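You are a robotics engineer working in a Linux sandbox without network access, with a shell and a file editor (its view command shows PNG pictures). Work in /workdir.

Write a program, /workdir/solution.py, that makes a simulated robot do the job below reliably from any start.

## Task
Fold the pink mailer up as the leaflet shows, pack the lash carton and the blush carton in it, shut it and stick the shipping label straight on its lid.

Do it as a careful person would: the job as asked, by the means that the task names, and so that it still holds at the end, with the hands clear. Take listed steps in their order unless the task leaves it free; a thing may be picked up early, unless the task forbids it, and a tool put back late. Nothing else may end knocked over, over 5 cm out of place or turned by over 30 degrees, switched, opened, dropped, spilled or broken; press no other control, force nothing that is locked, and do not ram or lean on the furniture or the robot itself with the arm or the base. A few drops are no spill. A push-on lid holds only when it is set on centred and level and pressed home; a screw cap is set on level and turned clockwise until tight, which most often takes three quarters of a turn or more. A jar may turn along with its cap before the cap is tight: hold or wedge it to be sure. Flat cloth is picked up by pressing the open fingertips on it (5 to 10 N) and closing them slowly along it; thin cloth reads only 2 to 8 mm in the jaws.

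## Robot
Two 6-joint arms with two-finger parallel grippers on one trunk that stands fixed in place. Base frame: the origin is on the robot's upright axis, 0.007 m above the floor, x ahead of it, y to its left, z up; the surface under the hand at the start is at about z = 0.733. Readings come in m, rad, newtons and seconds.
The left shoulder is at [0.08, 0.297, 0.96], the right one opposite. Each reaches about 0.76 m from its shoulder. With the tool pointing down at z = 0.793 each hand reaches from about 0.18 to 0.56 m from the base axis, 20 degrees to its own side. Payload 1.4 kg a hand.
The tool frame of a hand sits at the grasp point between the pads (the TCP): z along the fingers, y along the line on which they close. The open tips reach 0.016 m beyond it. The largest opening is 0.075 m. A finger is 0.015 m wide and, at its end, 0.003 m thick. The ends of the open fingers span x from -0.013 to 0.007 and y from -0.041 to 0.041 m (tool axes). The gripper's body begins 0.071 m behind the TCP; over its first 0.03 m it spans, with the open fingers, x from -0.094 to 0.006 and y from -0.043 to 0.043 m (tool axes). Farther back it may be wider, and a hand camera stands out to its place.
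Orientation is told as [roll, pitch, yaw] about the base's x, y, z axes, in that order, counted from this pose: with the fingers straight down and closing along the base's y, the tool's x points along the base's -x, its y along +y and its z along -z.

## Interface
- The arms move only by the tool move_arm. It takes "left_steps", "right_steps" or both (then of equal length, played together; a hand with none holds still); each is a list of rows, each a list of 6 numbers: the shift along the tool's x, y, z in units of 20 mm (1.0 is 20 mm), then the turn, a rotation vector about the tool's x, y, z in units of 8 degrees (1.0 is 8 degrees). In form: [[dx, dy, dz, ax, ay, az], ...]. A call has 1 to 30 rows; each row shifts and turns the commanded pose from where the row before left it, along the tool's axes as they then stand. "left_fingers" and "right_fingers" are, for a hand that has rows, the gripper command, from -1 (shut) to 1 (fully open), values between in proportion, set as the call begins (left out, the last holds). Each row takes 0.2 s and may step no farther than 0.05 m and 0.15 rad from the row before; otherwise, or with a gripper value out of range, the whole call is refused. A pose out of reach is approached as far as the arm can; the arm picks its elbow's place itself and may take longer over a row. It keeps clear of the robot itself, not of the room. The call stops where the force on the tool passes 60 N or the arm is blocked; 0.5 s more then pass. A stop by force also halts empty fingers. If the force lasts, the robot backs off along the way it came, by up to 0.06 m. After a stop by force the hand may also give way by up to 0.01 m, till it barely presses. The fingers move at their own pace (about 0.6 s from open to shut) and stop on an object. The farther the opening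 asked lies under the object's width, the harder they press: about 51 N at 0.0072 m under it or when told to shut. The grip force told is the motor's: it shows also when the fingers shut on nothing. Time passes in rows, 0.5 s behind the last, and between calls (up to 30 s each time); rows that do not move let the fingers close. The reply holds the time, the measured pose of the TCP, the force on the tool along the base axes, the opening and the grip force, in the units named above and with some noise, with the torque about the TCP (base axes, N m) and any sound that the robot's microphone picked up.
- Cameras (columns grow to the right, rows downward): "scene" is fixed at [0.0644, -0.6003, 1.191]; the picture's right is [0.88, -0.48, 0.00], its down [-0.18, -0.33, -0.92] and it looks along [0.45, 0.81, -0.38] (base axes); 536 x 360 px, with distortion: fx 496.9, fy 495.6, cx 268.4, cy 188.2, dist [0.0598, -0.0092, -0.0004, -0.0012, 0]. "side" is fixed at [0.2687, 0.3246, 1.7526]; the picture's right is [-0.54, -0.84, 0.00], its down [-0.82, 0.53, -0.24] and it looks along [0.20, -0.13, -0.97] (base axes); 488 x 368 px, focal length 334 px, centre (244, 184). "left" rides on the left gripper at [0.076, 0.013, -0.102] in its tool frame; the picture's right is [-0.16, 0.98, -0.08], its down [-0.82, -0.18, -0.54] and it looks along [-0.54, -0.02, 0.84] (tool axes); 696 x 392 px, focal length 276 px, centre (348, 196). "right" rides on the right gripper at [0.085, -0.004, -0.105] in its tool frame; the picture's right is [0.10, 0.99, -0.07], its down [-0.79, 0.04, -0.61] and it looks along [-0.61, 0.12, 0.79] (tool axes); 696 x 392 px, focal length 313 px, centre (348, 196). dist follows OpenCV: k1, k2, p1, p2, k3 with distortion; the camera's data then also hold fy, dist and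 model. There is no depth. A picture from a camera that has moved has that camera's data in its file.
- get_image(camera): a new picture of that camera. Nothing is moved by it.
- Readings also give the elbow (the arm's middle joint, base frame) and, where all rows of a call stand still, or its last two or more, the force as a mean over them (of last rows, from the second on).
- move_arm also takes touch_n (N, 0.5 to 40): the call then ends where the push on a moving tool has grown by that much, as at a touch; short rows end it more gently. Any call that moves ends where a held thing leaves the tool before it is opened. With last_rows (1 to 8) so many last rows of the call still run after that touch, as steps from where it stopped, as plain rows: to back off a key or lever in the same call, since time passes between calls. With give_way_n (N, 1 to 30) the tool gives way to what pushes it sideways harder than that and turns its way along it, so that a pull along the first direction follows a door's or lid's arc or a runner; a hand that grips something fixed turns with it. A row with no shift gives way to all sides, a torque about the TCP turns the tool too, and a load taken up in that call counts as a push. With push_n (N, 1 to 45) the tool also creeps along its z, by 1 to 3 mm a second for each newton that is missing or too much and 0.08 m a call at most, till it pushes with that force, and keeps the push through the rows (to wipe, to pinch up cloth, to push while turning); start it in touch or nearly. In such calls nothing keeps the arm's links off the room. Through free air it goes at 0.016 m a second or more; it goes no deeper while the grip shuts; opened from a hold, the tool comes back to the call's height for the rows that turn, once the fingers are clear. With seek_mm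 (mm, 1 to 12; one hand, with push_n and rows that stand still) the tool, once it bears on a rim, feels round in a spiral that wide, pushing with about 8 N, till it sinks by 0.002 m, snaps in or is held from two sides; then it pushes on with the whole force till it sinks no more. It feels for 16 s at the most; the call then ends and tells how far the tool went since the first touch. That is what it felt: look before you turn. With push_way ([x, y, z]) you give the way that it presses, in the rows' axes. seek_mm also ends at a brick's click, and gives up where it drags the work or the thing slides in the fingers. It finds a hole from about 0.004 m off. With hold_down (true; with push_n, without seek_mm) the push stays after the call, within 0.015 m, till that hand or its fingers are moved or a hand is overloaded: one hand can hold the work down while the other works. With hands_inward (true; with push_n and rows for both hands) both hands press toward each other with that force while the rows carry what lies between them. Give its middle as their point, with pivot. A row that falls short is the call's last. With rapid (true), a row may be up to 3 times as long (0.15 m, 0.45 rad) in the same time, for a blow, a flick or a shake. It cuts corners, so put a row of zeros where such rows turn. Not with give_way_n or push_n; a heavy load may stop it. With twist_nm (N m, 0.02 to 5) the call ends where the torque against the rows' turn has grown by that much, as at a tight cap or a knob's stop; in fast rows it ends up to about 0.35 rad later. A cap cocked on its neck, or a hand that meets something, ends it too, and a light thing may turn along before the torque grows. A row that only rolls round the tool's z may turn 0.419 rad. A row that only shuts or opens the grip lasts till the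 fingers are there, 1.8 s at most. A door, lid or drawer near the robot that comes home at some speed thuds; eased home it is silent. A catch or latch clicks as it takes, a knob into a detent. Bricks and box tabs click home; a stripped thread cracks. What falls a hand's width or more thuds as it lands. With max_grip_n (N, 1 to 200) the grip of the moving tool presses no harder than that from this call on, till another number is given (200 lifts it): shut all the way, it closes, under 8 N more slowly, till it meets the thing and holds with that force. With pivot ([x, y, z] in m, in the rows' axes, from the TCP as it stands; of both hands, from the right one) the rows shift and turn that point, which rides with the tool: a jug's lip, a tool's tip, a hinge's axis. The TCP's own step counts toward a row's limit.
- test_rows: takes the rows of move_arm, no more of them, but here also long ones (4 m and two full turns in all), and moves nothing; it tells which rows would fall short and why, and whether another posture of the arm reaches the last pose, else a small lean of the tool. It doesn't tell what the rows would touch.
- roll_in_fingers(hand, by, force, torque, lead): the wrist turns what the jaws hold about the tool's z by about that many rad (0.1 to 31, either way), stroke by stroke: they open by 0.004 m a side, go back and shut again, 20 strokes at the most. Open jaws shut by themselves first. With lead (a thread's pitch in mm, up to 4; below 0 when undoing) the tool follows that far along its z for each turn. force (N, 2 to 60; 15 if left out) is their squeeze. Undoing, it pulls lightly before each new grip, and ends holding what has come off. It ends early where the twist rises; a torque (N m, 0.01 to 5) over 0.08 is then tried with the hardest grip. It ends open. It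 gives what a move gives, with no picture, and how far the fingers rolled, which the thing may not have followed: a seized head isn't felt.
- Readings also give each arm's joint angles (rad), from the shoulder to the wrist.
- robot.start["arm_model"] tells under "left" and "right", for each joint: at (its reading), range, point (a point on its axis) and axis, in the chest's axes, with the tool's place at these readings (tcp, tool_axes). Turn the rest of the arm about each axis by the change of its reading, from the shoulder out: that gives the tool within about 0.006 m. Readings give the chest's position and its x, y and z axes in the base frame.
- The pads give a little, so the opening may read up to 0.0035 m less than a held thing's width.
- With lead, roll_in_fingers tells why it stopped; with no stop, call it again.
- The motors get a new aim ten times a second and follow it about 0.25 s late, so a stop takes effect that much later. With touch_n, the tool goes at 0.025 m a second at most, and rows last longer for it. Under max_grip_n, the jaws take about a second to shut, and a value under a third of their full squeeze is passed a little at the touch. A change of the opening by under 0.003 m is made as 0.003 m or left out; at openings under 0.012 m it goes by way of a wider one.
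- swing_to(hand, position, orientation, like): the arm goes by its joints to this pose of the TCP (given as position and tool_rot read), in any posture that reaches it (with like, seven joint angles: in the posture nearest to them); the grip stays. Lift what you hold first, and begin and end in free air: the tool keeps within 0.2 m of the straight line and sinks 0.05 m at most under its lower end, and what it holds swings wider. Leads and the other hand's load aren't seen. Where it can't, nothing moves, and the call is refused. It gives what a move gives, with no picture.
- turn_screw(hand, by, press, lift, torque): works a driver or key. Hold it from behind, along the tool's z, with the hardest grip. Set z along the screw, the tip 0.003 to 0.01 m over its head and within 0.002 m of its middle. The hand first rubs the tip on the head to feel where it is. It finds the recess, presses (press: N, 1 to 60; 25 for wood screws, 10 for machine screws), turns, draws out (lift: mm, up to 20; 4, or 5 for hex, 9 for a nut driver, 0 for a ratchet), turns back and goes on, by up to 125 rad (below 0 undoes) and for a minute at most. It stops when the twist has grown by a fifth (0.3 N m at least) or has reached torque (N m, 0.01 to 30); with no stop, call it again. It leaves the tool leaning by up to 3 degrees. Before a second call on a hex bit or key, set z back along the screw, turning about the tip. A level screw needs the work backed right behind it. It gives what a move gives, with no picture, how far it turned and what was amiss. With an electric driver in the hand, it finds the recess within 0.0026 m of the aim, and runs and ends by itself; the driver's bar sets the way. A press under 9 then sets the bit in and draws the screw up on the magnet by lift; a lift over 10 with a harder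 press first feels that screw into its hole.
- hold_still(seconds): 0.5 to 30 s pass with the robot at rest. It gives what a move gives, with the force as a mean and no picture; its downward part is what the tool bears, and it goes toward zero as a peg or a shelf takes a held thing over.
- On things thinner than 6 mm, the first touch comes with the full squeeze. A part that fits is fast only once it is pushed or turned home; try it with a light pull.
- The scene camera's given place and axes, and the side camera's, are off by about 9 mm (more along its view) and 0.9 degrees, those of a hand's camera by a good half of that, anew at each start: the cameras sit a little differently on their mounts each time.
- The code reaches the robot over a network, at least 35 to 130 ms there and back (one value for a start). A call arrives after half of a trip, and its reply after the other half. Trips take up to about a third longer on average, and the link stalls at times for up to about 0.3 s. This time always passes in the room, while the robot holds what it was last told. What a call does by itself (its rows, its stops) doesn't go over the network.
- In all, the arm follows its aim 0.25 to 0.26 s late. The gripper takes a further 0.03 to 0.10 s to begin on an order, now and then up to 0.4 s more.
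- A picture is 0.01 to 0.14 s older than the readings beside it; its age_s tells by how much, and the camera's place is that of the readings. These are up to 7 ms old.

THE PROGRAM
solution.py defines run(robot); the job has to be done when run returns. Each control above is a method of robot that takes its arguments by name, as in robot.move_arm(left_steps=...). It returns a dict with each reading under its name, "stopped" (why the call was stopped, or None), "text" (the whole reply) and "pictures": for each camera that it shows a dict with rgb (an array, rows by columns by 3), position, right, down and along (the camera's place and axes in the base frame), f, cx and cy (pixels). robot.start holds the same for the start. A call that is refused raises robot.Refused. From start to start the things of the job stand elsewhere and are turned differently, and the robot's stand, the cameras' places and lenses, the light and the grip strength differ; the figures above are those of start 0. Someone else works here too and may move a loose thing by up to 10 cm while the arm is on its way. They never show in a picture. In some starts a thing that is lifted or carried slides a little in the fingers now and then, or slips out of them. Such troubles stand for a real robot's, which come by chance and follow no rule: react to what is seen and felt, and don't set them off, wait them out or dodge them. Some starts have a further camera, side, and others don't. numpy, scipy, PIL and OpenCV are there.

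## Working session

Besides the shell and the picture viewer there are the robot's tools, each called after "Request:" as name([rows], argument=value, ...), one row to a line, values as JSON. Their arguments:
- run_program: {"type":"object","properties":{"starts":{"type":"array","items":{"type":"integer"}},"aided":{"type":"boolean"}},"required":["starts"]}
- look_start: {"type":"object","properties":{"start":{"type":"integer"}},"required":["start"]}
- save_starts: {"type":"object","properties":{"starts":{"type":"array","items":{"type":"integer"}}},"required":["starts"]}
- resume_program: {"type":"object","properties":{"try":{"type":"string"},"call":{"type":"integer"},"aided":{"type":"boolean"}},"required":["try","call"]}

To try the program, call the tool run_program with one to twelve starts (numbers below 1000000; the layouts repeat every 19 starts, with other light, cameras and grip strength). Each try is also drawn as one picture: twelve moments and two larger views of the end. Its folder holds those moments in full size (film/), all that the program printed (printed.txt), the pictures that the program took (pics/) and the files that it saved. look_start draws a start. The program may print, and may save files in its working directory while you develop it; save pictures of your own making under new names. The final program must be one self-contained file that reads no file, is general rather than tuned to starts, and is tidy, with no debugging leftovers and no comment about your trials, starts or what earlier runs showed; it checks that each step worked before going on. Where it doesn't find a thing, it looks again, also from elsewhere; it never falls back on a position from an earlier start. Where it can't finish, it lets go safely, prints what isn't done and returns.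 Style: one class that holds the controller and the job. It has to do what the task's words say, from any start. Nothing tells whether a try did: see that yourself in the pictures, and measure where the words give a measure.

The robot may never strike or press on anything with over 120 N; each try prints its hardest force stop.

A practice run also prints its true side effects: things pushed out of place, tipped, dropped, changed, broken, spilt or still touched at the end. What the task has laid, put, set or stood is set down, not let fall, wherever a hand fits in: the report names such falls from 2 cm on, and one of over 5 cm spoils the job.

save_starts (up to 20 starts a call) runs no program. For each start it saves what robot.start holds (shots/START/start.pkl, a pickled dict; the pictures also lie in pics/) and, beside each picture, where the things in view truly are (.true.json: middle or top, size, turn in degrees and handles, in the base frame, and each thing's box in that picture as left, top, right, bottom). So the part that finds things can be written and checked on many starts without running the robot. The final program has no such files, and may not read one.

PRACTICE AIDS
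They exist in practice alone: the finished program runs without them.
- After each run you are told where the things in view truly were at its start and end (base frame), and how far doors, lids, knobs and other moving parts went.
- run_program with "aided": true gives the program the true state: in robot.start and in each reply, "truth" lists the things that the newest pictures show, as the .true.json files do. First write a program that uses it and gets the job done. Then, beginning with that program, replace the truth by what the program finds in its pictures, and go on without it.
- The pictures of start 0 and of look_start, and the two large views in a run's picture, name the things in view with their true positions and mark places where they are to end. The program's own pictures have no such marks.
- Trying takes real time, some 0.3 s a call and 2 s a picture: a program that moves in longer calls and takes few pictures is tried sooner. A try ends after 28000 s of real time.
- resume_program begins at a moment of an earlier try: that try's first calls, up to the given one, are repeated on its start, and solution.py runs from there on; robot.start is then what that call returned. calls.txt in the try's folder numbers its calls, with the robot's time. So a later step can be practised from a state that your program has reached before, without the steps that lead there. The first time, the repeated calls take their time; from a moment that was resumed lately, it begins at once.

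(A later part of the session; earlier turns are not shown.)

View /workdir/v/a.png

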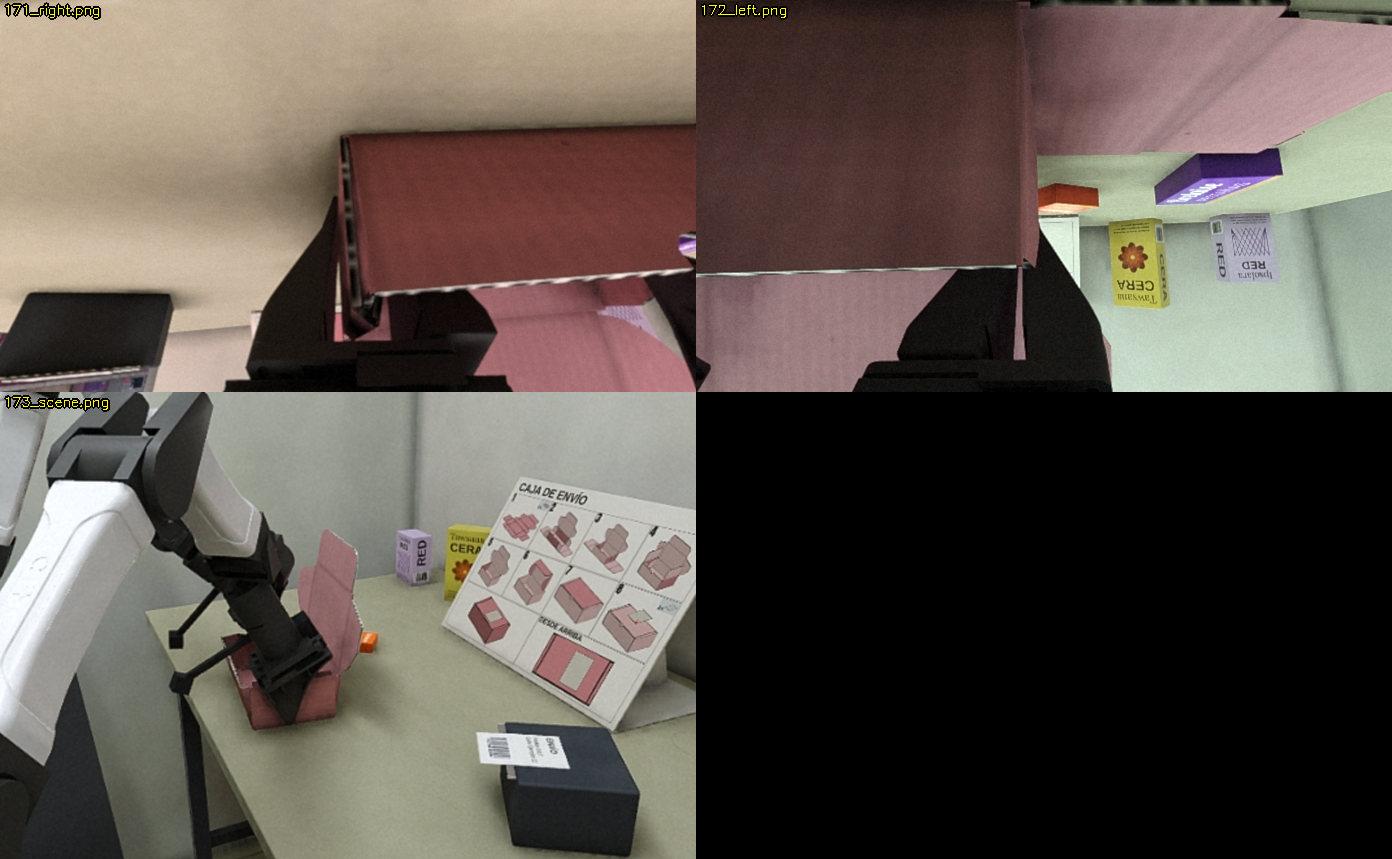

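```bash
cd /workdir && python3 - <<'E'
s=open('src/e_fold.py').read()
a=s.index("        self.move(fingers={hand: 58}")
s=s[:a]+'''        self.move(fingers={hand: 58}, **{hand: [point(90, a, 38, 4, 4, 58) for a in (75, 88)]}); status(self, 90, hand); snap(self, "f")
        astride = lambda z, gap, press=0, inward=0: self.near(hand, (-100 + gap / 2, -12, z), (0, 0.55, -1), push=(inward, 0, -press))
        self.move(fingers={hand: 20}, **{hand: [astride(68, 20, 6, 3), astride(67, 20, 8, 3)]}); status(self, "in", hand)
        for z, press in ((64, 12), (60, 15), (50, 18), (40, 22)):
            self.move(**{hand: [astride(z, 20, press, 2)]}); status(self, press, hand); snap(self, "f")
        self.move(fingers={hand: 0}, squeeze=200, **{hand: [astride(20, 10, 10)] * 2}); status(self, "hard", hand); snap(self, "f")
        self.move(fingers={hand: 40}, **{hand: [astride(28, 10)] * 2 + [astride(100, 10)]}); status(self, "off", hand)
'''
open('src/e_fold.py','w').write(s)
E
./build.sh dev/e10.py dev/chain.py
```

```text
(no output)
```

Request:
resume_program(try="054_start9", call=120, aided=true)

```text
start 9: the program ran to its end; ended at 239 s after 14 calls; force stops 0; side effects: order box left back ear is still touched; order box right inner is still touched; picture: runs/056_start9/film.png
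truly, at the start (base frame, m): pink mailer middle [0.439, 0.037, 0.74], turned -90.0 degrees; lash carton middle [0.579, 0.375, 0.748], turned 176.0 degrees; pink mailer inside top [0.443, 0.037, 0.742], turned -90.0 degrees; blush carton middle [0.628, 0.262, 0.748], turned -131.0 degrees; shipping label middle [0.562, -0.211, 0.814], turned -124.0 degrees; pink mailer right front ear middle [0.353, -0.083, 0.74], turned to -0.0 degrees (shut 90.0, open 0.0); pink mailer right outer wall middle [0.44, -0.093, 0.74], turned to -0.0 degrees (shut 90.0, open 0.0); pink mailer right wall top middle [0.44, -0.128, 0.74], turned to 0.0 degrees (shut 90.0, open 0.0); pink mailer right inner wall middle [0.44, -0.162, 0.74], turned to 0.0 degrees (shut 90.0, open 0.0); pink mailer front wall middle [0.352, 0.037, 0.74], turned to 0.0 degrees (shut 90.0, open 0.0); pink mailer right back ear middle [0.526, -0.083, 0.74], turned to 0.0 degrees (shut 90.0, open 0.0); pink mailer back wall middle [0.528, 0.037, 0.74], turned to -0.0 degrees (shut 90.0, open 0.0); pink mailer left front ear middle [0.353, 0.157, 0.74], turned to -0.0 degrees (shut 90.0, open 0.0); label feeder middle [0.596, -0.234, 0.776], turned -124.0 degrees; pink mailer left outer wall middle [0.439, 0.167, 0.74], turned to -0.0 degrees (shut 90.0, open 0.0); pink mailer right lid wing middle [0.614, -0.073, 0.74], turned to 0.0 degrees (shut 90.0, open 0.0)
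truly, at the end (base frame, m): pink mailer middle [0.437, 0.165, 0.741], turned -98.0 degrees; lash carton middle [0.579, 0.375, 0.748], turned 176.0 degrees; pink mailer inside top [0.441, 0.164, 0.742], turned -98.0 degrees; blush carton middle [0.628, 0.262, 0.748], turned -131.0 degrees; shipping label middle [0.562, -0.211, 0.814], turned -124.0 degrees; pink mailer left back ear middle [0.489, 0.252, 0.775], turned to 92.6 degrees (shut 90.0, open 0.0); pink mailer right inner wall middle [0.423, 0.064, 0.812], turned to 64.1 degrees (shut 90.0, open 0.0); pink mailer left front ear middle [0.414, 0.265, 0.775], turned to 86.2 degrees (shut 90.0, open 0.0); pink mailer right wall top middle [0.419, 0.035, 0.798], turned to 36.7 degrees (shut 90.0, open 0.0); pink mailer left outer wall middle [0.456, 0.293, 0.741], turned to 0.3 degrees (shut 90.0, open 0.0); pink mailer right front ear middle [0.386, 0.072, 0.775], turned to 80.4 degrees (shut 90.0, open 0.0); pink mailer right outer wall middle [0.421, 0.051, 0.767], turned to 58.2 degrees (shut 90.0, open 0.0); pink mailer left wall top middle [0.461, 0.328, 0.741], turned to 0.8 degrees (shut 90.0, open 0.0); pink mailer right back ear middle [0.462, 0.061, 0.775], turned to 79.9 degrees (shut 90.0, open 0.0); pink mailer left lid wing middle [0.531, 0.262, 0.857], turned to 8.1 degrees (shut 90.0, open 0.0); pink mailer right lid wing middle [0.502, 0.044, 0.856], turned to 1.1 degrees (shut 90.0, open 0.0)
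truly, parts that move: pink mailer right front ear turns from 90 (shut) to 0 (open) degrees: -0 at the start, -0 to 101.4 on the way, 80.4 at the end; pink mailer right outer wall turns from 90 (shut) to 0 (open) degrees: -0 at the start, -0 to 92.4 on the way, 58.2 at the end; pink mailer right wall top turns from 90 (shut) to 0 (open) degrees: 0 at the start, 0 to 70 on the way, 36.7 at the end; pink mailer right inner wall turns from 90 (shut) to 0 (open) degrees: 0 at the start, 0 to 114.9 on the way, 64.1 at the end; pink mailer front wall turns from 90 (shut) to 0 (open) degrees: 0 at the start, 0 to 80.5 on the way, 78.4 at the end; pink mailer right back ear turns from 90 (shut) to 0 (open) degrees: 0 at the start, 0 to 101.1 on the way, 79.9 at the end; pink mailer back wall turns from 90 (shut) to 0 (open) degrees: -0 at the start, -0 to 77.4 on the way, 77.4 at the end; pink mailer left front ear turns from 90 (shut) to 0 (open) degrees: -0 at the start, -0 to 86.2 on the way, 86.2 at the end
```

```bash
cd /workdir && ./last.sh | sed 's/lbe=.*llw=8//'
```

```text
## runs/056_start9
resumed /workdir/runs/054_start9/state_117_rstart.pkl
[118 225.3] at r[207 -12 45] F[ 3 -2 4] w0.0 box[0 0 1] 0 bw=76 fw=80  riw=10 row=15 rwt=15
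[119 227.2] up r[ 96 -14 106] F[ 6 -5 0] w0.0 box[-2 -2 1] -1  rbe=85 rfe=86 riw=16 row=76 rwt=26
[120 228.4] open r[114 -14 101] F[-2 1 -0] w63.8 box[-2 -2 1] -2  rbe=87 rfe=87 riw=16 row=82 rwt=24
[121 229.6] 55 r[ 87 -15 88] F[ 6 -4 3] w64.0 box[-2 -2 0] -2  rbe=91 rfe=90 riw=23 row=90 rwt=36
[122 230.8] 90 r[ 81 -14 70] F[ 8 -4 4] w58.0 box[-2 -2 0] -2 bw=76  rbe=92 rfe=90 riw=28 row=87 rwt=70
[123 231.8] in r[ 79 -17 70] F[ 5 -3 9] w21.1 box[-3 -3 0] -2 bw=77  rbe=101 rfe=101 riw=53 row=92 rwt=61
[124 232.7] 12 r[ 78 -17 68] F[ 7 -3 12] w20.4 box[-3 -3 0] -2 bw=77  rbe=100 rfe=101 riw=67 row=92 rwt=58
[125 233.5] 15 r[ 77 -17 63] F[ 1 1 15] w21.1 box[-3 -3 0] -2 bw=77  rbe=98 rfe=98 riw=83 row=92 rwt=55
[126 234.4] 18 r[ 77 -17 56] F[ 6 -4 20] w21.8 box[-3 -3 0] -2 fw=78  rbe=95 rfe=95 riw=96 row=91 rwt=51
[127 235.8] 22 r[ 78 -18 49] F[ 3 -2 24] w21.7 box[-3 -3 0] -2 fw=78  rbe=94 rfe=94 riw=105 row=91 rwt=48
[128 237.2] hard r[ 84 -15 47] F[ 5 -7 20] w15.8 box[-3 -3 0] -2 bw=77  rbe=90 rfe=90 riw=115 row=90 rwt=48
[129 238.9] off r[ 95 -16 93] F[-1 1 -1] w39.8 box[-2 -2 1] -2  rbe=80 rfe=80 riw=64 row=58 rwt=37
[130 238.9] seen box[-2 -2 1] -2  rbe=80 rfe=80 riw=64 row=58 rwt=37
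== state 130 rside
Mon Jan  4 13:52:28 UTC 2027
```

```bash
cd /workdir && grep -h "" runs/046_start9/out.txt | cut -c1-170 | sed -n 1,32p; echo; cat runs/025*/out.txt | cut -c1-150 | tail -32
```

```text
resumed /workdir/runs/045_start9/state_37_front0.pkl
[39 55.2] 45 l[-48 -86 39] F[ 3 1 -8] w0.0 box[-1 3 1] -2 fw=54 lfe=25
[40 59.7] 100 l[-38 -56 61] F[-1 -9 5] w0.0 box[-1 3 0] -2 fw=96 lfe=24
[41 60.5] 112 l[-38 -56 61] F[ -2 -13 9] w0.0 box[-1 3 1] -2 fw=96 lfe=24
[42 61.3] 124 l[-37 -49 63] F[ -3 -11 12] w0.0 box[-1 3 2] -2 tilt1 fw=103 lfe=24 low=-4 lwt=3
[43 62.1] 140 l[-43 -23 35] F[-0 -7 3] w0.0 box[-2 4 0] -2 fw=138 lfe=-6 rfe=-6
[45 69.7] off l[-42 -82 118] F[-1 -2 -2] w0.0 box[-2 4 0] -3 fw=80
[46 69.7] seen box[-2 4 0] -3 fw=80
== state 46 front
[49 76.8] V True l[-131 80 42] F[-9 -8 3] w0.0 box[0 0 0] 0 fw=80 lbe=46
[51 80.4] before l[-145 89 20] F[-1 7 -2] w30.0 box[0 0 0] -0 fw=80 lbe=19
[52 81.4] in l[-123 88 18] F[-1 3 -0] w30.0 box[-0 1 0] -0 fw=80 lbe=20
[53 82.3] under l[-103 87 25] F[-3 6 -2] w30.1 box[-0 1 0] -0 fw=80 lbe=38
[54 83.4] grip l[-115 89 17] F[ 1 -10 2] w2.1 box[-0 1 0] -0 fw=80 lbe=43
[55 85.6] 50 l[-110 67 29] F[-0 4 -1] w2.1 box[-0 1 0] -0 bw=42 fw=80 lbe=41
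[56 86.8] 22 l[-111 76 25] F[ 1 -0 -4] w2.1 box[-0 1 0] 0 bw=22 fw=80 lbe=42
[58 88.6] seen box[-0 1 0] 0 bw=15 fw=80 lbe=23
== state 58 back0
[59 94.1] hold r[-5 3 7] F[ 7 -7 29] w0.0 box[-0 1 0] -0 bw=14 fw=80 lbe=23
[60 96.1] in l[-104 188 26] F[ 0 -9 2] w40.0 box[-0 1 0] -0 bw=14 fw=80 lbe=23
[61 97.7] 28 l[-77 170 64] F[-1 1 -1] w40.3 box[-1 3 0] -1 bw=28 fw=80 lbe=22 llw=14
[62 100.5] 96 l[-77 30 119] F[-2 6 -0] w40.2 box[-1 3 0] -1 bw=95 fw=80 lbe=22 llw=8 l=5
[63 103.1] 50 l[-73 140 106] F[ 1 -8 2] w14.4 box[-1 3 0] -1 bw=54 fw=80 lbe=22 llw=16
[64 107.8] hold r[198 -22 3] F[ 2 -8 36] w0.0 box[ 2 -3 4] 2 tilt2 bw=49 lbe=22 llw=11
[65 110.2] 100 l[-77 28 121] F[ 1 -2 -0] w14.4 box[ 2 -5 1] 3 bw=95 lbe=22 llw=8 l=5
[66 113.0] 145 l[-78 -49 72] F[-1 0 6] w14.4 box[ 1 -8 1] 4 llw=8 l=9
[70 123.1] seen box[ 1 -8 1] 4 lbe=8 llw=8
== state 70 back

resumed /workdir/runs/023_start9/state_48_up.pkl
[51 60.0] l[-170  1 86] F[-2 3 -2] w30.1 box[-0 -2 2] -0 tilt1 liw=7 low=24 lwt=28 rbe=1 rfe=1 row=1
[52 61.4] deeper l[-170  1 75] F[-0 2 -1] w30.1 box[-0 -2 1] -0 liw=7 low=23 lwt=28 rbe=1 rfe=1
[53 62.8] grip l[-176  2 72] F[-1 1 -0] w2.2 box[ 1 -1 1] -0 liw=6 low=25 lwt=28 rbe=1 rfe=1
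[55 67.2] 110 l[-61 1 111] F[-1 3 3] w2.2 box[ 1 -2 0] 1 liw=-8 low=109 lwt=2 rbe=1 rfe=1
[56 69.6] back l[-131  2 108] F[-1 -3 2] w2.2 box[ 1 -1 0] -0 liw=-2 low=66 lwt=12 rbe=1 rfe=1
[57 73.3] open l[-243 -1 84] F[ 3 -7 1] w75.0 box[ 1 -1 0] -0 low=53 lwt=12 rbe=1 rfe=1 rlw=1
[58 75.5] out l[-159 -2 31] F[-1 -0 -0] w0.0 box[ 1 -1 0] -0 low=53 lwt=12 rbe=1 rfe=1
== state 58 x
[59 78.3] 110 l[-80 -6 46] F[-2 1 -0] w0.0 box[ 1 -1 0] -0 low=111 lwt=12 rbe=1 rfe=1
[61 80.6] back l[-144 -1 20] F[ 1 -3 1] w0.0 box[ 1 -1 0] -0 low=56 lwt=12 rbe=1 rfe=1
[62 83.8] 130 l[-65 -6 37] F[-2 3 -1] w0.0 box[ 1 -1 0] -0 low=132 lwt=12 rbe=1 rfe=1
[64 86.5] back l[-143 -2 22] F[ 1 -2 2] w0.0 box[ 1 -1 0] -0 low=65 lwt=12 rbe=1 rfe=1
[65 90.0] 150 l[-59 -5 34] F[-3 -3 4] w0.0 box[ 1 -1 0] -0 low=140 lwt=12 rbe=1 rfe=1
[67 93.2] back l[-145 -1 20] F[ 2 -4 3] w0.0 box[ 1 -1 0] -0 low=74 lwt=12 rbe=1 rfe=1
[68 96.5] 175 l[-59 -5 31] F[-5 -5 13] w0.0 box[ 1 -1 0] -0 low=141 lwt=12 rbe=1 rfe=1
[70 99.8] back l[-142 -1 22] F[ 2 -3 2] w0.0 box[ 1 -1 0] -0 low=79 lwt=12 rbe=1 rfe=1
[71 103.0] 175 l[-58 -7 31] F[-5 -4 13] w0.0 box[ 1 -1 0] -0 low=142 lwt=12 rbe=1 rfe=1
[73 106.3] back l[-143 -2 21] F[ 3 -6 2] w0.0 box[ 1 -1 0] -0 low=81 lwt=12 rbe=1 rfe=1
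[74 109.5] 175 l[-58 -5 31] F[-5 -5 13] w0.0 box[ 1 -1 0] -0 low=142 lwt=12 rbe=1 rfe=1
[75 125.1] held l[-58 -5 31] F[-5 -3 13] w0.0 box[ 1 -1 0] -0 low=141 lwt=12 rbe=1 rfe=1
[76 128.3] back l[-142 -2 22] F[-0 -2 2] w0.0 box[ 1 -1 0] -0 low=84 lwt=12 rbe=1 rfe=1
[77 143.9] rest l[-143 -1 23] F[ 1 -2 -0] w0.0 box[ 1 -1 0] -0 low=84 lwt=12 rbe=1 rfe=1
```

```bash
cd /workdir
cat > dev/e14.py <<'E'

def experiment(j,tag):
    j.calibrate(); j.gauge=j.box@invert(true_box(j.robot.T)); keep(j,'cal')
    S=dict(steps(j))
    for t in('front0','front'): S[t](); relocate(j); keep(j,t)
    def point(angle, radius=50, pull=0):
        frame = folded({"front": angle})["front"]
        return j.near("left", carry(frame, (-40, -56.5 - radius, -2)), slant(43, 22), slant(90, -80), frame[:3, :3] @ [0, 0, pull])
    for T in(10,30):
        j.move(left=[point(66,60),point(85),point(105,50,3),point(125,50,6),point(142,52,11)])
        j.note(j.robot.hold_still(seconds=T)); status(j,'held','left')
        j.move(left=[point(125, 50, 4), point(105, 50, 2), point(85), point(66, 60)]); status(j,T,'left')
E
./build.sh dev/e10.py dev/e14.py
```

```text
(no output)
```

Request:
run_program(starts=[28,47], aided=true)

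```text
start 28: the program ran to its end; ended at 112 s after 51 calls; force stops 1, the hardest at 60 N; side effects: the hand isn't clear of order box; picture: runs/057_start28/film.png
truly, at the start (base frame, m): pink mailer middle [0.439, 0.037, 0.74], turned -90.0 degrees; lash carton middle [0.579, 0.375, 0.748], turned 176.0 degrees; pink mailer inside top [0.443, 0.037, 0.742], turned -90.0 degrees; blush carton middle [0.627, 0.262, 0.748], turned -131.0 degrees; shipping label middle [0.562, -0.211, 0.814], turned -124.0 degrees; pink mailer right front ear middle [0.353, -0.083, 0.74], turned to -0.0 degrees (shut 90.0, open 0.0); pink mailer left front ear middle [0.353, 0.157, 0.74], turned to -0.0 degrees (shut 90.0, open 0.0); pink mailer front wall middle [0.352, 0.037, 0.74], turned to 0.0 degrees (shut 90.0, open 0.0); pink mailer left inner wall middle [0.439, 0.236, 0.74], turned to 0.0 degrees (shut 90.0, open 0.0); pink mailer left wall top middle [0.439, 0.202, 0.74], turned to 0.0 degrees (shut 90.0, open 0.0); pink mailer left outer wall middle [0.439, 0.167, 0.74], turned to -0.0 degrees (shut 90.0, open 0.0); pink mailer right outer wall middle [0.44, -0.093, 0.74], turned to -0.0 degrees (shut 90.0, open 0.0); pink mailer right wall top middle [0.44, -0.128, 0.74], turned to 0.0 degrees (shut 90.0, open 0.0); pink mailer right inner wall middle [0.44, -0.162, 0.74], turned to 0.0 degrees (shut 90.0, open 0.0); pink mailer left back ear middle [0.526, 0.157, 0.74], turned to 0.0 degrees (shut 90.0, open 0.0); pink mailer right back ear middle [0.526, -0.083, 0.74], turned to 0.0 degrees (shut 90.0, open 0.0)
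truly, at the end (base frame, m): pink mailer middle [0.47, 0.038, 0.741], turned -96.0 degrees; lash carton middle [0.579, 0.375, 0.748], turned 176.0 degrees; pink mailer inside top [0.473, 0.038, 0.742], turned -96.0 degrees; blush carton middle [0.627, 0.262, 0.748], turned -131.0 degrees; shipping label middle [0.562, -0.211, 0.814], turned -124.0 degrees; pink mailer back wall middle [0.557, 0.03, 0.74], turned to -0.0 degrees (shut 90.0, open 0.0); pink mailer front wall middle [0.4, 0.045, 0.769], turned to 64.5 degrees (shut 90.0, open 0.0); pink mailer right outer wall middle [0.457, -0.091, 0.741], turned to 0.0 degrees (shut 90.0, open 0.0); pink mailer left front ear middle [0.416, 0.164, 0.77], turned to 11.0 degrees (shut 90.0, open 0.0); pink mailer right back ear middle [0.544, -0.09, 0.741], turned to 1.2 degrees (shut 90.0, open 0.0); pink mailer right front ear middle [0.388, -0.074, 0.767], turned to -1.3 degrees (shut 90.0, open 0.0); pink mailer left outer wall middle [0.482, 0.168, 0.741], turned to 0.0 degrees (shut 90.0, open 0.0); pink mailer left back ear middle [0.568, 0.149, 0.741], turned to 0.1 degrees (shut 90.0, open 0.0); pink mailer right wall top middle [0.453, -0.126, 0.741], turned to 0.8 degrees (shut 90.0, open 0.0); pink mailer lid middle [0.643, 0.021, 0.741], turned to 0.0 degrees (shut 90.0, open 0.0); pink mailer left wall top middle [0.486, 0.202, 0.741], turned to 0.4 degrees (shut 90.0, open 0.0)
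truly, parts that move: pink mailer right front ear turns from 90 (shut) to 0 (open) degrees: -0 at the start, -1.4 to -0 on the way, -1.3 at the end; pink mailer left front ear turns from 90 (shut) to 0 (open) degrees: -0 at the start, -0 to 45.3 on the way, 11 at the end; pink mailer front wall turns from 90 (shut) to 0 (open) degrees: 0 at the start, 0 to 114.5 on the way, 64.5 at the end; pink mailer left inner wall turns from 90 (shut) to 0 (open) degrees: 0 at the start, 0 to 0 on the way, -0 at the end; pink mailer left wall top turns from 90 (shut) to 0 (open) degrees: 0 at the start, 0 to 7 on the way, 0.4 at the end; pink mailer left outer wall turns from 90 (shut) to 0 (open) degrees: -0 at the start, -8.7 to -0 on the way, 0 at the end; pink mailer right outer wall turns from 90 (shut) to 0 (open) degrees: -0 at the start, -0 to 2 on the way, 0 at the end; pink mailer right wall top turns from 90 (shut) to 0 (open) degrees: 0 at the start, 0 to 0.9 on the way, 0.8 at the end

start 47: the program ran to its end; ended at 54 s after 39 calls; force stops 0; side effects: order box is still touched; order box front is still touched; picture: runs/057_start47/film.png
truly, at the start (base frame, m): pink mailer middle [0.439, 0.037, 0.74], turned -90.0 degrees; lash carton middle [0.579, 0.375, 0.748], turned 176.0 degrees; pink mailer inside top [0.443, 0.037, 0.742], turned -90.0 degrees; blush carton middle [0.628, 0.262, 0.748], turned -131.0 degrees; shipping label middle [0.562, -0.211, 0.814], turned -124.0 degrees; pink mailer right front ear middle [0.353, -0.083, 0.74], turned to -0.0 degrees (shut 90.0, open 0.0); pink mailer left front ear middle [0.353, 0.157, 0.74], turned to -0.0 degrees (shut 90.0, open 0.0); pink mailer left inner wall middle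 [0.439, 0.236, 0.74], turned to 0.0 degrees (shut 90.0, open 0.0); pink mailer left wall top middle [0.439, 0.202, 0.74], turned to 0.0 degrees (shut 90.0, open 0.0); pink mailer right outer wall middle [0.44, -0.093, 0.74], turned to -0.0 degrees (shut 90.0, open 0.0); pink mailer right wall top middle [0.44, -0.128, 0.74], turned to 0.0 degrees (shut 90.0, open 0.0); pink mailer right inner wall middle [0.44, -0.162, 0.74], turned to 0.0 degrees (shut 90.0, open 0.0); pink mailer left outer wall middle [0.439, 0.167, 0.74], turned to -0.0 degrees (shut 90.0, open 0.0); pink mailer front wall middle [0.352, 0.037, 0.74], turned to 0.0 degrees (shut 90.0, open 0.0); pink mailer right back ear middle [0.526, -0.083, 0.74], turned to 0.0 degrees (shut 90.0, open 0.0); pink mailer left back ear middle [0.526, 0.157, 0.74], turned to 0.0 degrees (shut 90.0, open 0.0)
truly, at the end (base frame, m): pink mailer middle [0.46, 0.045, 0.74], turned -90.0 degrees; lash carton middle [0.579, 0.375, 0.748], turned 176.0 degrees; pink mailer inside top [0.464, 0.045, 0.742], turned -90.0 degrees; blush carton middle [0.628, 0.262, 0.748], turned -131.0 degrees; shipping label middle [0.562, -0.211, 0.814], turned -124.0 degrees; pink mailer front wall middle [0.392, 0.045, 0.769], turned to 68.1 degrees (shut 90.0, open 0.0); pink mailer back wall middle [0.548, 0.046, 0.741], turned to 0.0 degrees (shut 90.0, open 0.0); pink mailer left front ear middle [0.4, 0.163, 0.772], turned to 21.9 degrees (shut 90.0, open 0.0); pink mailer right outer wall middle [0.461, -0.085, 0.741], turned to 0.0 degrees (shut 90.0, open 0.0); pink mailer right back ear middle [0.548, -0.074, 0.741], turned to 0.0 degrees (shut 90.0, open 0.0); pink mailer left outer wall middle [0.459, 0.175, 0.741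], turned to 0.1 degrees (shut 90.0, open 0.0); pink mailer right front ear middle [0.393, -0.075, 0.768], turned to 0.0 degrees (shut 90.0, open 0.0); pink mailer left back ear middle [0.546, 0.166, 0.741], turned to 0.0 degrees (shut 90.0, open 0.0); pink mailer lid middle [0.635, 0.047, 0.741], turned to -0.0 degrees (shut 90.0, open 0.0); pink mailer right wall top middle [0.461, -0.12, 0.741], turned to -0.0 degrees (shut 90.0, open 0.0); pink mailer left wall top middle [0.459, 0.21, 0.741], turned to -0.0 degrees (shut 90.0, open 0.0)
truly, parts that move: pink mailer right front ear turns from 90 (shut) to 0 (open) degrees: -0 at the start, -0 to -0 on the way, 0 at the end; pink mailer left front ear turns from 90 (shut) to 0 (open) degrees: -0 at the start, -0 to 46.5 on the way, 21.9 at the end; pink mailer left inner wall turns from 90 (shut) to 0 (open) degrees: 0 at the start, 0 to 0 on the way, -0 at the end; pink mailer left wall top turns from 90 (shut) to 0 (open) degrees: 0 at the start, 0 to 0 on the way, -0 at the end; pink mailer right outer wall turns from 90 (shut) to 0 (open) degrees: -0 at the start, -0 to 0.1 on the way, 0 at the end; pink mailer right wall top turns from 90 (shut) to 0 (open) degrees: 0 at the start, 0 to 0 on the way, -0 at the end; pink mailer right inner wall turns from 90 (shut) to 0 (open) degrees: 0 at the start, 0 to 0 on the way, 0 at the end; pink mailer left outer wall turns from 90 (shut) to 0 (open) degrees: -0 at the start, -0 to 0.1 on the way, 0.1 at the end
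```

```bash
cd /workdir && ./last.sh | cut -c1-150
```

```text
## runs/057_start28
== state 22 cal
[25 29.0] hold r[-0 24 6] F[ 2 -3 30] w0.0 box[0 1 0] 0 
[27 33.9] V True l[-132 -83 40] F[-8 -4 3] w0.0 box[0 1 0] 0 lfe=45
[29 37.4] before l[-149 -89 22] F[0 0 4] w30.0 box[0 1 0] 0 lfe=18
[30 38.4] in l[-128 -91 23] F[-2 1 2] w30.0 box[0 1 0] 0 lfe=19
[31 39.4] under l[-107 -92 27] F[-3 -1 3] w30.2 box[0 1 0] -0 lfe=37
[32 40.3] grip l[-114 -92 20] F[ 0 -3 3] w2.2 box[0 1 0] -0 lfe=41
[33 42.8] 50 l[-115 -64 41] F[-0 -6 -1] w2.1 box[0 2 0] -1 fw=50 lfe=42
[34 44.2] 22 l[-114 -80 32] F[ 0 2 -1] w2.1 box[0 2 0] -1 fw=23 lfe=42
[36 45.8] seen box[0 2 0] -1 fw=22 lfe=23
== state 36 front0
[38 52.4] 45 l[-49 -84 36] F[-1 -1 -6] w0.0 box[-1 3 0] -1 fw=55 lfe=23
[39 57.0] 100 l[-29 -60 58] F[ 2 -8 4] w0.0 box[-1 3 0] -1 fw=96 lfe=23
[40 57.8] 112 l[-29 -60 59] F[ 0 -11 7] w0.0 box[-1 3 1] -1 fw=96 lfe=23
[41 58.5] 124 l[-28 -55 60] F[ -1 -11 9] w0.0 box[-1 3 2] -1 tilt1 fw=102 lfe=22 low=-3
[42 59.3] 140 l[-27 -41 60] F[ -0 -14 16] w0.0 box[-2 3 4] -1 tilt2 fw=114 lfe=22 low=-9 lwt=7
   ! 43 61.9 ['stops so far: 1, the hardest at 60 N', 'stopped (right hand): the force on the tool passed its limit at 60 N (the readings are from aft
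   ! 44 63.8 ['stops so far: 1, the hardest at 60 N']
[44 63.8] off l[ -33 -107 156] F[ 1 1 -2] w0.0 box[ 7 37 1] -5 fw=65 lfe=11
[45 63.8] seen box[ 7 37 1] -5 fw=65 lfe=11
== state 45 front
   ! 46 65.9 ['stops so far: 1, the hardest at 60 N']
   ! 47 76.4 ['stops so far: 1, the hardest at 60 N']
[47 76.4] held l[-22 -36 43] F[ 0 -2 1] w0.0 box[-4 -6 0] -0 fw=65 lfe=11
   ! 48 78.0 ['stops so far: 1, the hardest at 60 N']
[48 78.0] 10 l[ -18 -111 93] F[-1 -2 2] w0.0 box[-5 -4 1] -0 fw=65 lfe=11
   ! 49 79.5 ['stops so far: 1, the hardest at 60 N']
   ! 50 110.1 ['stops so far: 1, the hardest at 60 N']
[50 110.1] held l[-25 -40 45] F[ 1 -1 -0] w0.0 box[ -8 -11 0] -0 fw=64 lfe=11
   ! 51 111.7 ['stops so far: 1, the hardest at 60 N']
[51 111.7] 30 l[ -19 -110 92] F[-0 4 -2] w0.0 box[-7 -9 1] -0 fw=64 lfe=11
## runs/057_start47
== state 22 cal
[25 29.3] hold r[ 0 27 6] F[ 1 -1 29] w0.0 box[0 1 0] -0 
[27 34.1] V True l[-127 -89 37] F[-7 -3 2] w0.0 box[-2 8 0] 5 lfe=41
[29 37.7] before l[-148 -91 21] F[ 0 -0 3] w30.0 box[-2 8 0] 5 lfe=16
[30 38.6] in l[-126 -91 22] F[-1 0 2] w30.0 box[-2 8 0] 5 lfe=16
[31 39.6] under l[-105 -92 28] F[-3 -2 2] w30.0 box[-2 8 0] 5 lfe=34
[32 40.6] grip l[-110 -92 22] F[-1 -0 5] w2.3 box[-1 9 1] 6 lfe=39
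[33 43.0] 50 l[-113 -62 39] F[-0 -7 0] w2.3 box[-3 11 0] 4 fw=44 lfe=46
[34 44.4] 22 l[-112 -78 33] F[-5 3 -1] w2.3 box[-3 11 0] 4 fw=18 lfe=43
[36 46.0] seen box[-3 11 0] 4 fw=18 lfe=22
== state 36 front0
[38 52.4] 45 l[-51 -86 37] F[-2 -4 -5] w0.0 box[-3 7 0] -3 fw=49 lfe=22
   ! 39 54.2 ['left hand out of reach, approached as far as the arm can: row 6 (row 6: the arm would meet the other arm; short by 0.002 m and 0.105 ra
send:404 <move:384 <fold_front_wall:662 <experiment:881 RuntimeError('a move fell short (out of reach)')
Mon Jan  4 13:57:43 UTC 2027
```

```bash
cd /workdir && cat opt.py feas.py t17.py
```

```text
"""clearance-based design of hand orientations (dev only)"""
import os; os.environ['SOL']='/workdir/lib.py'
from lib import *
import rep
from scipy.spatial import cKDTree,ConvexHull
def cloud(V,step=9):
    P=[]
    for t in ConvexHull(V).simplices:
        a,b,c=V[t]; n=int(max(np.linalg.norm(b-a),np.linalg.norm(c-a),np.linalg.norm(c-b))/step)+1
        P+=[a+(b-a)*i/n+(c-a)*k/n for i in range(n+1) for k in range(n+1-i)]
    P=np.r_[V,P]; return P[np.unique((P/step*1.2).round(),axis=0,return_index=True)[1]]
PARTS=[(f,n,cloud(V,9 if f==6 else 16)) for f in (6,3,2) for n,V in rep.ARM[f]]
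FING={s:np.concatenate([cloud(V,7) for V in rep.finger(s)[:5]]) for s in(-1,1)}
NAMES=np.array(sum([[n]*len(P) for f,n,P in PARTS],[])+['finger']*(len(FING[1])+len(FING[-1])))
TIPS=np.r_[np.zeros(sum(len(p[2]) for p in PARTS),bool),FING[-1][:,2]>-4,FING[1][:,2]>-4]
def points(h,tool,w=0):
    q,m=arm_joints(h,tool); F=arm_frames(h,q)
    return np.concatenate([carry(F[f],P) for f,n,P in PARTS]+[carry(F[6],FING[s]+[0,s*w/2,0]) for s in(-1,1)]),F,m
def J(B):
    j=MailerJob.__new__(MailerJob); j.box=B; j.table=B[2,3]; return j
def BX(x,y,d): return level_pose(x,y,740,(d-90)*DEG)
def pgap(P,frame,half):
    b=np.abs(carry(invert(frame),P))-half; d=np.linalg.norm(np.maximum(b,0),axis=1)+np.minimum(b.max(1),0); i=d.argmin(); return d[i],i
RECT={n:(np.min(c[3],0),np.max(c[3],0)) for n,c in PANELS.items()}
def margins(B,spots,angles,touch=None,widths=None,blocks=()):
    """dict name -> margin (mm-ish).  touch: hand -> panels that the whole finger may touch"""
    M={}; P={}; G={}; fr=folded(angles)
    for h,(tip,push) in spots.items():
        w=(widths or {}).get(h,0); P[h],F,m=points(h,tip@pose(-TIP),w); H=h[0]; M[H+' reach']=m/DEG*2
        q=arm_joints(h,F[6])[0]; Jm=joint_torques(F,tip[:3,3],np.eye(3)); g=q+Jm@push*(1+GIVE)/STIFFNESS
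        G[h],FG,mg=points(h,arm_frames(h,g)[6],w); M[H+' greach']=min((g-LOW).min(),(HIGH-g).min(),mg)/DEG*2+6; M[H+' body']=min(body_gap(F),body_gap(FG))*.6
        if push.any(): M[H+' stiff']=np.linalg.eigvalsh(Jm.T@(Jm/STIFFNESS[:,None]))[0]*25
        Q,N=P[h][~TIPS],NAMES[~TIPS]; i=Q[:,2].argmin(); M[f'{H} {N[i]}>table']=Q[i,2]-B[2,3]+(8 if N[i]=='finger' else 0)
        low=Q[:,2]<B[2,3]+260; Q,N=Q[low],N[low]
        for n,(lo,hi) in RECT.items():
            if abs(fr[n][2,2]-1)<1e-6 and abs(fr[n][2,3])<1: continue
            k=N!='finger' if n in (touch or {}).get(h,()) else slice(None)
            d,i=pgap(Q[k],B@fr[n]@pose((*(lo+hi)/2,1.35)),np.array((*(hi-lo)/2,1.35))); M[f'{H} {N[k][i]}>{n}']=d
        for name,f,half in blocks: d,i=pgap(Q,f,half); M[f'{H} {N[i]}>{name}']=d
    if len(P)==2:
        for tag,X in(('arms',P),('ghost',G)):
            d,k=cKDTree(X['right']).query(X['left'],distance_upper_bound=45); i=d.argmin()
            if np.isfinite(d[i]): M[f'{tag} {NAMES[i]}>{NAMES[k[i]]}']=d[i]-3-.15*(d<7).sum()
    return M
def worst(scenes):
    W={}
    for i,s in enumerate(scenes):
        for k,v in margins(*s).items():
            if v<W.get(k,(99,))[0]: W[k]=(v,i)
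    return sorted(W.items(),key=lambda kv:kv[1])
def show(scenes,n=6): print('  '+', '.join(f'{k} {v:.0f}@{i}' for k,(v,i) in worst(scenes)[:n]))
def optimise(make,x0,sd,iters=12,pop=24,seed=0,pen=None,soft=4):
    rng=np.random.default_rng(seed); x=np.array(x0,float); sd=np.array(sd,float)
    def score(x): v=np.array([v for _,(v,_) in worst(make(x))]); return -soft*np.log(np.exp(-v/soft).sum())-(pen(x) if pen else 0)
    best=(score(x),x)
    for it in range(iters):
        X=x+sd*rng.normal(size=(pop,len(x))); S=np.array([score(p) for p in X]); X,S=np.r_[X,[best[1]]],np.r_[S,best[0]]; o=np.argsort(-S)[:max(3,pop//5)]
        best=(S[o[0]],X[o[0]]); sd=.65*sd+.35*np.sqrt(((X[o]-x)**2).mean(0)); x=X[o].mean(0)
    print(best[1].round().astype(int).tolist(),round(best[0])); show(make(best[1])); return best[1]
"""dry-run stages; map reach/guard margins over box poses; footprints of low hand parts"""
from opt import *
import lib
lib.status=lib.snap=lib.relocate=lambda *a,**k:None
class Dry(MailerJob):
    def __init__(s,**angles):
        s.box=np.eye(4); s.table=0; s.angles=dict(dict(front=78,back=72),**angles); s.goal={h:s.stand_by(h) for h in SIDE}; s.P=[]; s.w={h:0 for h in SIDE}; s.robot=s
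    def hold_still(s,**k): pass
    def note(s,r): pass
    def look(s,c): pass
    def tip(s,h): return s.goal[h][0]
    def opening(s,h): return 2.2
    def move(s,fingers=None,speed=0,squeeze=0,**paths):
        s.w.update(fingers or {})
        for h,p in paths.items():
            for g in p:
                if g is not s.goal[h]: s.P.append((h,g[0],np.asarray(g[1],float),s.w[h],sys._getframe(1).f_code.co_name+':%d'%sys._getframe(1).f_lineno))
                s.goal[h]=g
def rec(f,**a):
    d=Dry(**a); f(d); seen=set(); P=[]
    for p in d.P:
        k=(p[0],)+tuple((p[1][:3,3]/12).round())+tuple((p[1][:3,:3]*6).round().ravel())+tuple((p[2]/2).round())
        if k not in seen: seen.add(k); P.append(p)
    return P
def marg(P,B):
    w=(99,)
    for h,tip,push,_,tag in P:
        T=B@tip; q,m=arm_joints(h,T@pose(-TIP)); F=arm_frames(h,q); g=q+joint_torques(F,T[:3,3],B[:3,:3]@push)*(1+GIVE)/STIFFNESS
        w=min(w,(m*100,'reach',h[0],tag),(min((g-LOW).min(),(HIGH-g).min())*100+5,'greach',h[0],tag),(body_gap(arm_frames(h,g))/2,'guard',h[0],tag))
    return w
def table(P,Xs,Ys,Ds):
    import collections; C=collections.Counter()
    print('dir X\\Y '+' '.join('%4d'%y for y in Ys))
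    for d in Ds:
        for x in Xs:
            r=[marg(P,BX(x,y,d)) for y in Ys]; C.update(w[1:] for w in r if -25<w[0]<5)
            print('%3d %3d '%(d,x)+' '.join('%3.0f'%w[0]+(w[2] if w[1]!='guard' else 'G') if w[0]>-10 else '   .' for w in r))
    print(C.most_common(5))
def foot(P,zmax):
    Q=[]
    for h,tip,_,w,_ in P:
        T=tip@pose(-TIP); X=np.concatenate([carry(T,p) for f,n,p in PARTS if f==6]+[carry(T,FING[s]+[0,s*w/2,0]) for s in(-1,1)]); Q.append(X[X[:,2]<zmax,:2])
    Q=np.concatenate(Q); return Q[np.unique((Q/8).round(),axis=0,return_index=True)[1]]
from feas import *
P=rec(lambda j:(j.hold_down('left',-20,-20,slant(28,55),slant(90,-92),20,80),j.fold_ear('right','front'),j.fold_ear('right','back'),j.start_side('right'),j.roll_side('right')))
table(P,(390,410,430,450,470),(0,40,80,120,160,200),(-30,-15,0,15))
Q=foot(P,92); print(cv2.approxPolyDP(cv2.convexHull(np.float32(Q)),6,True)[:,0].round().tolist())
G=[(x,y,d) for x in range(380,470,10) for y in range(0,230,15) for d in range(-35,30,5)]; G=[g for g in G if marg(P,BX(*g))[0]>3]
for n in range(19):
    f=rep.layout(n)['label feeder']; F=level_pose(*f['centre']*1e3,f['yaw']*DEG)
    r=max((pgap(carry(BX(*g),np.c_[Q,Q[:,0]*0]),F@pose((0,-12,0)),np.array([60,71,500]))[0],g) for g in G); print(n,round(r[0]),r[1],end='; ')
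```

```bash
cd /workdir && cat > t18.py <<'E'
from opt import *
def pt(j,phi,beta,cam,x=-45,h=26):
    return j.near('left',(x,-56.5-h,CARD/2),(np.sin(beta*DEG),np.cos(beta*DEG),0),(cam,0,0),on=folded({'front':phi})['front'])
def ok(j,phi,beta,cam):
    T=pt(j,phi,beta,cam)[0]@pose(-TIP); q,m=arm_joints('left',T)
    return m>.08 and body_gap(arm_frames('left',q))>5
Ys=(-200,-120,-40,40,120,200)
for beta,cam in((0,-1),(15,-1),(30,-1),(0,1),(30,1)):
  print('beta',beta,'cam',cam,Ys)
  for d in(-20,0,20):
    for X in(410,450,490):
      s=''
      for Y in Ys:
        j=J(BX(X,Y,d)); g=[p for p in range(30,141,5) if ok(j,p,beta,cam)]
        s+=' %3d-%3d'%(g[0],g[-1]) if g else '    .   '
      print('%3d %3d'%(d,X),s)
E
python3 t18.py
```

```text
beta 0 cam -1 (-200, -120, -40, 40, 120, 200)
-20 410   40- 75  40- 95  40-105  40-115  40-120  50-125
-20 450   30- 70  30- 90  30-100  30-110  35-115  40-115
-20 490   30- 65  30- 80  30- 95  30-105  35-110  35-110
  0 410   40- 60  40- 90  40-110  40-115  40-120  45-125
  0 450   30- 55  30- 85  30-100  30-110  30-115  35-120
  0 490   30- 45  30- 75  30- 95  30-105  30-110  35-110
 20 410     .     40- 85  40-115  40-125  40-125  40-130
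 20 450     .     40- 60  30-105  30-115  30-120  30-120
 20 490     .       .     30- 90  30-105  30-110  30-115
beta 15 cam -1 (-200, -120, -40, 40, 120, 200)
-20 410   35- 85  35-100  35-110  40-115  45-120  45-120
-20 450   30- 80  30- 95  30-105  35-110  35-115  35-115
-20 490   30- 75  30- 90  30-100  30-105  35-105  30-110
  0 410   40- 90  40-110  40-120  40-125  40-125  55-125
  0 450   30- 80  30-100  30-110  30-115  35-120  40-120
  0 490   30- 75  30- 90  30-105  30-110  35-115  40-115
 20 410   40- 80  40-120  40-135  40-135  40-135  40-135
 20 450     .     30-105  30-125  30-130  30-130  30-125
 20 490     .     30- 90  30-110  30-120  30-120  30-120
beta 30 cam -1 (-200, -120, -40, 40, 120, 200)
-20 410   30- 95  30-105  35-115  40-115  35-115  95-115
-20 450   30- 90  30-100  35-110  35-110  35-110  95-110
-20 490   30- 80  30- 90  30-100  30-105  30-105  95-105
  0 410   40-105  40-120  40-130  40-130  50-130  55-125
  0 450   30-100  30-110  30-120  35-125  40-120  40-120
  0 490   30- 90  30-105  30-110  35-115  40-115  40-115
 20 410   45-130  45-140  45-140  45-140  45-140  60-140
 20 450   35-115  35-135  35-140  35-140  35-135  45-130
 20 490   30- 95  30-120  30-130  30-135  35-130  40-125
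beta 0 cam 1 (-200, -120, -40, 40, 120, 200)
-20 410     .     30-100  30-110  40-115  40-120  35-120
-20 450   30- 30  30- 95  30-105  35-110  35-115  35-115
-20 490   30- 40  30- 90  30-100  30-105  30-105  30-110
  0 410     .       .       .    115-120  55-125  55-125
  0 450     .       .       .    105-115  35-120  45-120
  0 490     .       .       .    100-110  35-110  35-115
 20 410     .       .       .       .    135-135 105-130
 20 450     .       .       .       .       .    105-125
 20 490     .       .       .       .       .    100-120
beta 30 cam 1 (-200, -120, -40, 40, 120, 200)
-20 410   30-105  30-115  35-120  35-120  30-120  30-115
-20 450   30- 95  30-105  30-110  30-110  30-110  30-110
-20 490   30- 90  30- 95  30-105  30-105  30-105  30-100
  0 410     .       .    135-135  45-135  45-135  35-130
  0 450     .       .     35-130  40-130  40-125  35-120
  0 490     .     30- 30  30-120  35-120  35-120  30-115
 20 410     .       .       .       .    125-140  65-140
 20 450     .       .       .       .    125-140  50-140
 20 490     .       .       .       .    125-140  45-130
```

```bash
cd /workdir
cp src/e_fold.py dev/e_fold_old.py && python3 - <<'E'
s=open('src/e_fold.py').read()
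a=s.index("    def hold_by_ear"); b=s.index("    def rise(")
s=s[:a]+'''    def draw_walls_up(self, hand):
        """Presses the fingers' backs on both ears of a side and draws them together, till the walls stand upright."""
        def point(front, back, up=0, press=0):
            frames = folded({"front": front, "back": back, "left front ear": 88, "left back ear": 88})
            ends = np.array([carry(frames[f"left {wall} ear"], (-133, y, CARD / 2)) for wall, y in (("front", -110), ("back", 110))])
            place = np.r_[ends.mean(0)[:2], ends[:, 2].max() + up] + turn(2, 8 * DEG) @ [50, 0, -6.5]
            return self.near(hand, place, slant(40, 8), slant(90, 8), (0, 0, -press))
        front, back = self.angles["front"], self.angles["back"]
        turning = [self.near(hand, (-110, -15, 115), slant(20, 8), slant(90, -90))]
        self.move(fingers={hand: 75}, speed=200, **{hand: self.rise(hand) + turning + [point(front, back, 30), point(front, back, 8)]}); status(self, "over", hand); snap(self, "f")
        self.move(**{hand: [point(front, back, 0, 4), point(front, back, 0, 14)]}); status(self, "on", hand)
        self.move(fingers={hand: 45}, **{hand: [point(front / 2 + 45, back / 2 + 45, 0, 16)] * 2}); status(self, "half", hand)
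        self.move(fingers={hand: 18}, **{hand: [point(90, 90, 0, 18)] * 2}); status(self, "drawn", hand); snap(self, "f l")

    def on_front_wall(self, hand, angle=80, up=0, tilt=0, x=-45, lean=0, press=0):
        """The path point at which a hand has the front wall between its jaws and tips the box over its far end."""
        frame = pose((98, 0, 0), turn(1, tilt * DEG)) @ pose((-98, 0, 0)) @ folded({"front": angle})["front"]
        along = np.array([np.sin(lean * DEG), np.cos(lean * DEG), 0])
        return self.near(hand, (x, -56.5 - 26, CARD / 2) - up * along, along, (-1, 0, 0), -press * frame[2, :3], on=frame)

'''+s[b:]
a=s.index("    def start_side"); b=s.index("    def roll_side")
s=s[:a]+'''    def start_side(self, hand):
        """Tips the box over on the side that is away from the hand, which creases that side's outer wall."""
        point = lambda angle, up=0, tilt=0, press=0: self.on_front_wall(hand, angle, up, tilt, 42, 20, press)
        self.move(speed=200, **{OTHER[hand]: self.rise(OTHER[hand]) + [self.near(OTHER[hand], (-330, -100, 190), (0, 0, -1))]})
        self.move(fingers={hand: 50}, speed=200, **{hand: self.rise(hand, 85) + [point(78, 60), point(78)]})
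        self.grip(hand); status(self, "pinch", hand)
        for tilt in (20, 45, 66):
            self.move(**{hand: [point(86, 0, tilt, 1.5 + tilt / 30)]}); status(self, tilt, hand); snap(self, "F")
        self.note(self.robot.hold_still(seconds=3)); status(self, "held", hand)
        self.move(**{hand: [point(86, 0, 30, 1), point(86, 0, 0, 1)]}); status(self, "down", hand)
        self.move(fingers={hand: 30}, **{hand: [point(86)] * 2 + [point(84, 55)]})

'''+s[b:]
a=s.index("        self.move(fingers={hand: 58}")
s=s[:a]+'''        self.move(fingers={hand: 58}, **{hand: [point(90, a, 38, 8, 4, 58) for a in (80, 105)]}); status(self, 105, hand); snap(self, "f")
        astride = lambda z, gap, press=0: self.near(hand, (-100 + gap / 2, -12, z), (0, 0.55, -1), push=(0, 0, -press))
        self.move(fingers={hand: 46}, **{hand: [astride(48, 44, 5), astride(44, 44, 5)]}); status(self, 46, hand)
        self.move(fingers={hand: 0}, squeeze=10, speed=30, **{hand: [astride(36, 30, 4), astride(28, 10, 2)]}); status(self, "soft", hand); snap(self, "f")
        self.move(fingers={hand: 0}, squeeze=200, **{hand: [astride(28, 10, 3)] * 2}); status(self, "hard", hand); snap(self, "f")
        self.move(fingers={hand: 40}, **{hand: [astride(28, 10)] * 2 + [astride(100, 10)]}); status(self, "off", hand)
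'''
s=s.replace('''[point(24, 0, 85, 45), point(24, 0, 45, 45)]''','''[point(start, 0, 90, 45), point(start, 0, 45, 45)]''').replace('''        point = lambda *a: self.on_strip(hand, *a)
''','''        point = lambda *a: self.on_strip(hand, *a)
        start = self.angles[hand + " outer"] - 4
''').replace("point(a, 12, 35, 60 - a / 2.2, 1.5)","point(a, 4, 35, 60 - a / 2.2, 1.5)")
open('src/e_fold.py','w').write(s)
s=open('dev/e10.py').read()
s=s.replace("""    yield 'rstart',lambda:j.start_side('right')
""","""    yield 'rstart',lambda:j.start_side('left')
    yield 'rails',lambda:j.draw_walls_up('left')
""")
open('dev/e10.py','w').write(s)
E
./m.sh rears n=9
```

```text
[3 163.2] pinch l[ 43 -61 28] F[-1 -1 1] w1.0 box[-10 1 0] 0 bw=69 fw=77 lbe=76 lfe=76 llw=5 rbe=81 rfe=78 |  L.pad>front:25 L.fing>front:6
[4 164.5] 20 l[ 55 -60 43] F[-3 -3 1] w0.7 box[-1 -1 30] -0 tilt14 bw=68 fw=87 lbe=76 lfe=76 llw=5 rbe=80 rfe=78 row=8 rwt=3 | L.pad>front:63 L.fing>front:9 L.fin>front:20
[5 165.8] 45 l[ 79 -59 55] F[-6 -4 1] w2.4 box[23 -1 61] 0 tilt33 bw=69 fw=87 lbe=76 lfe=76 llw=5 rbe=80 rfe=78 riw=3 row=25 rwt=4 | L.pad>front:29 L.fin>front:23 L.fing>front:9
command:356 <move:380 <start_side:750 <<lambda>:874 <experiment:882 RuntimeError("the left hand can't reach [361.  55. 801.]")
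took 1 s
```

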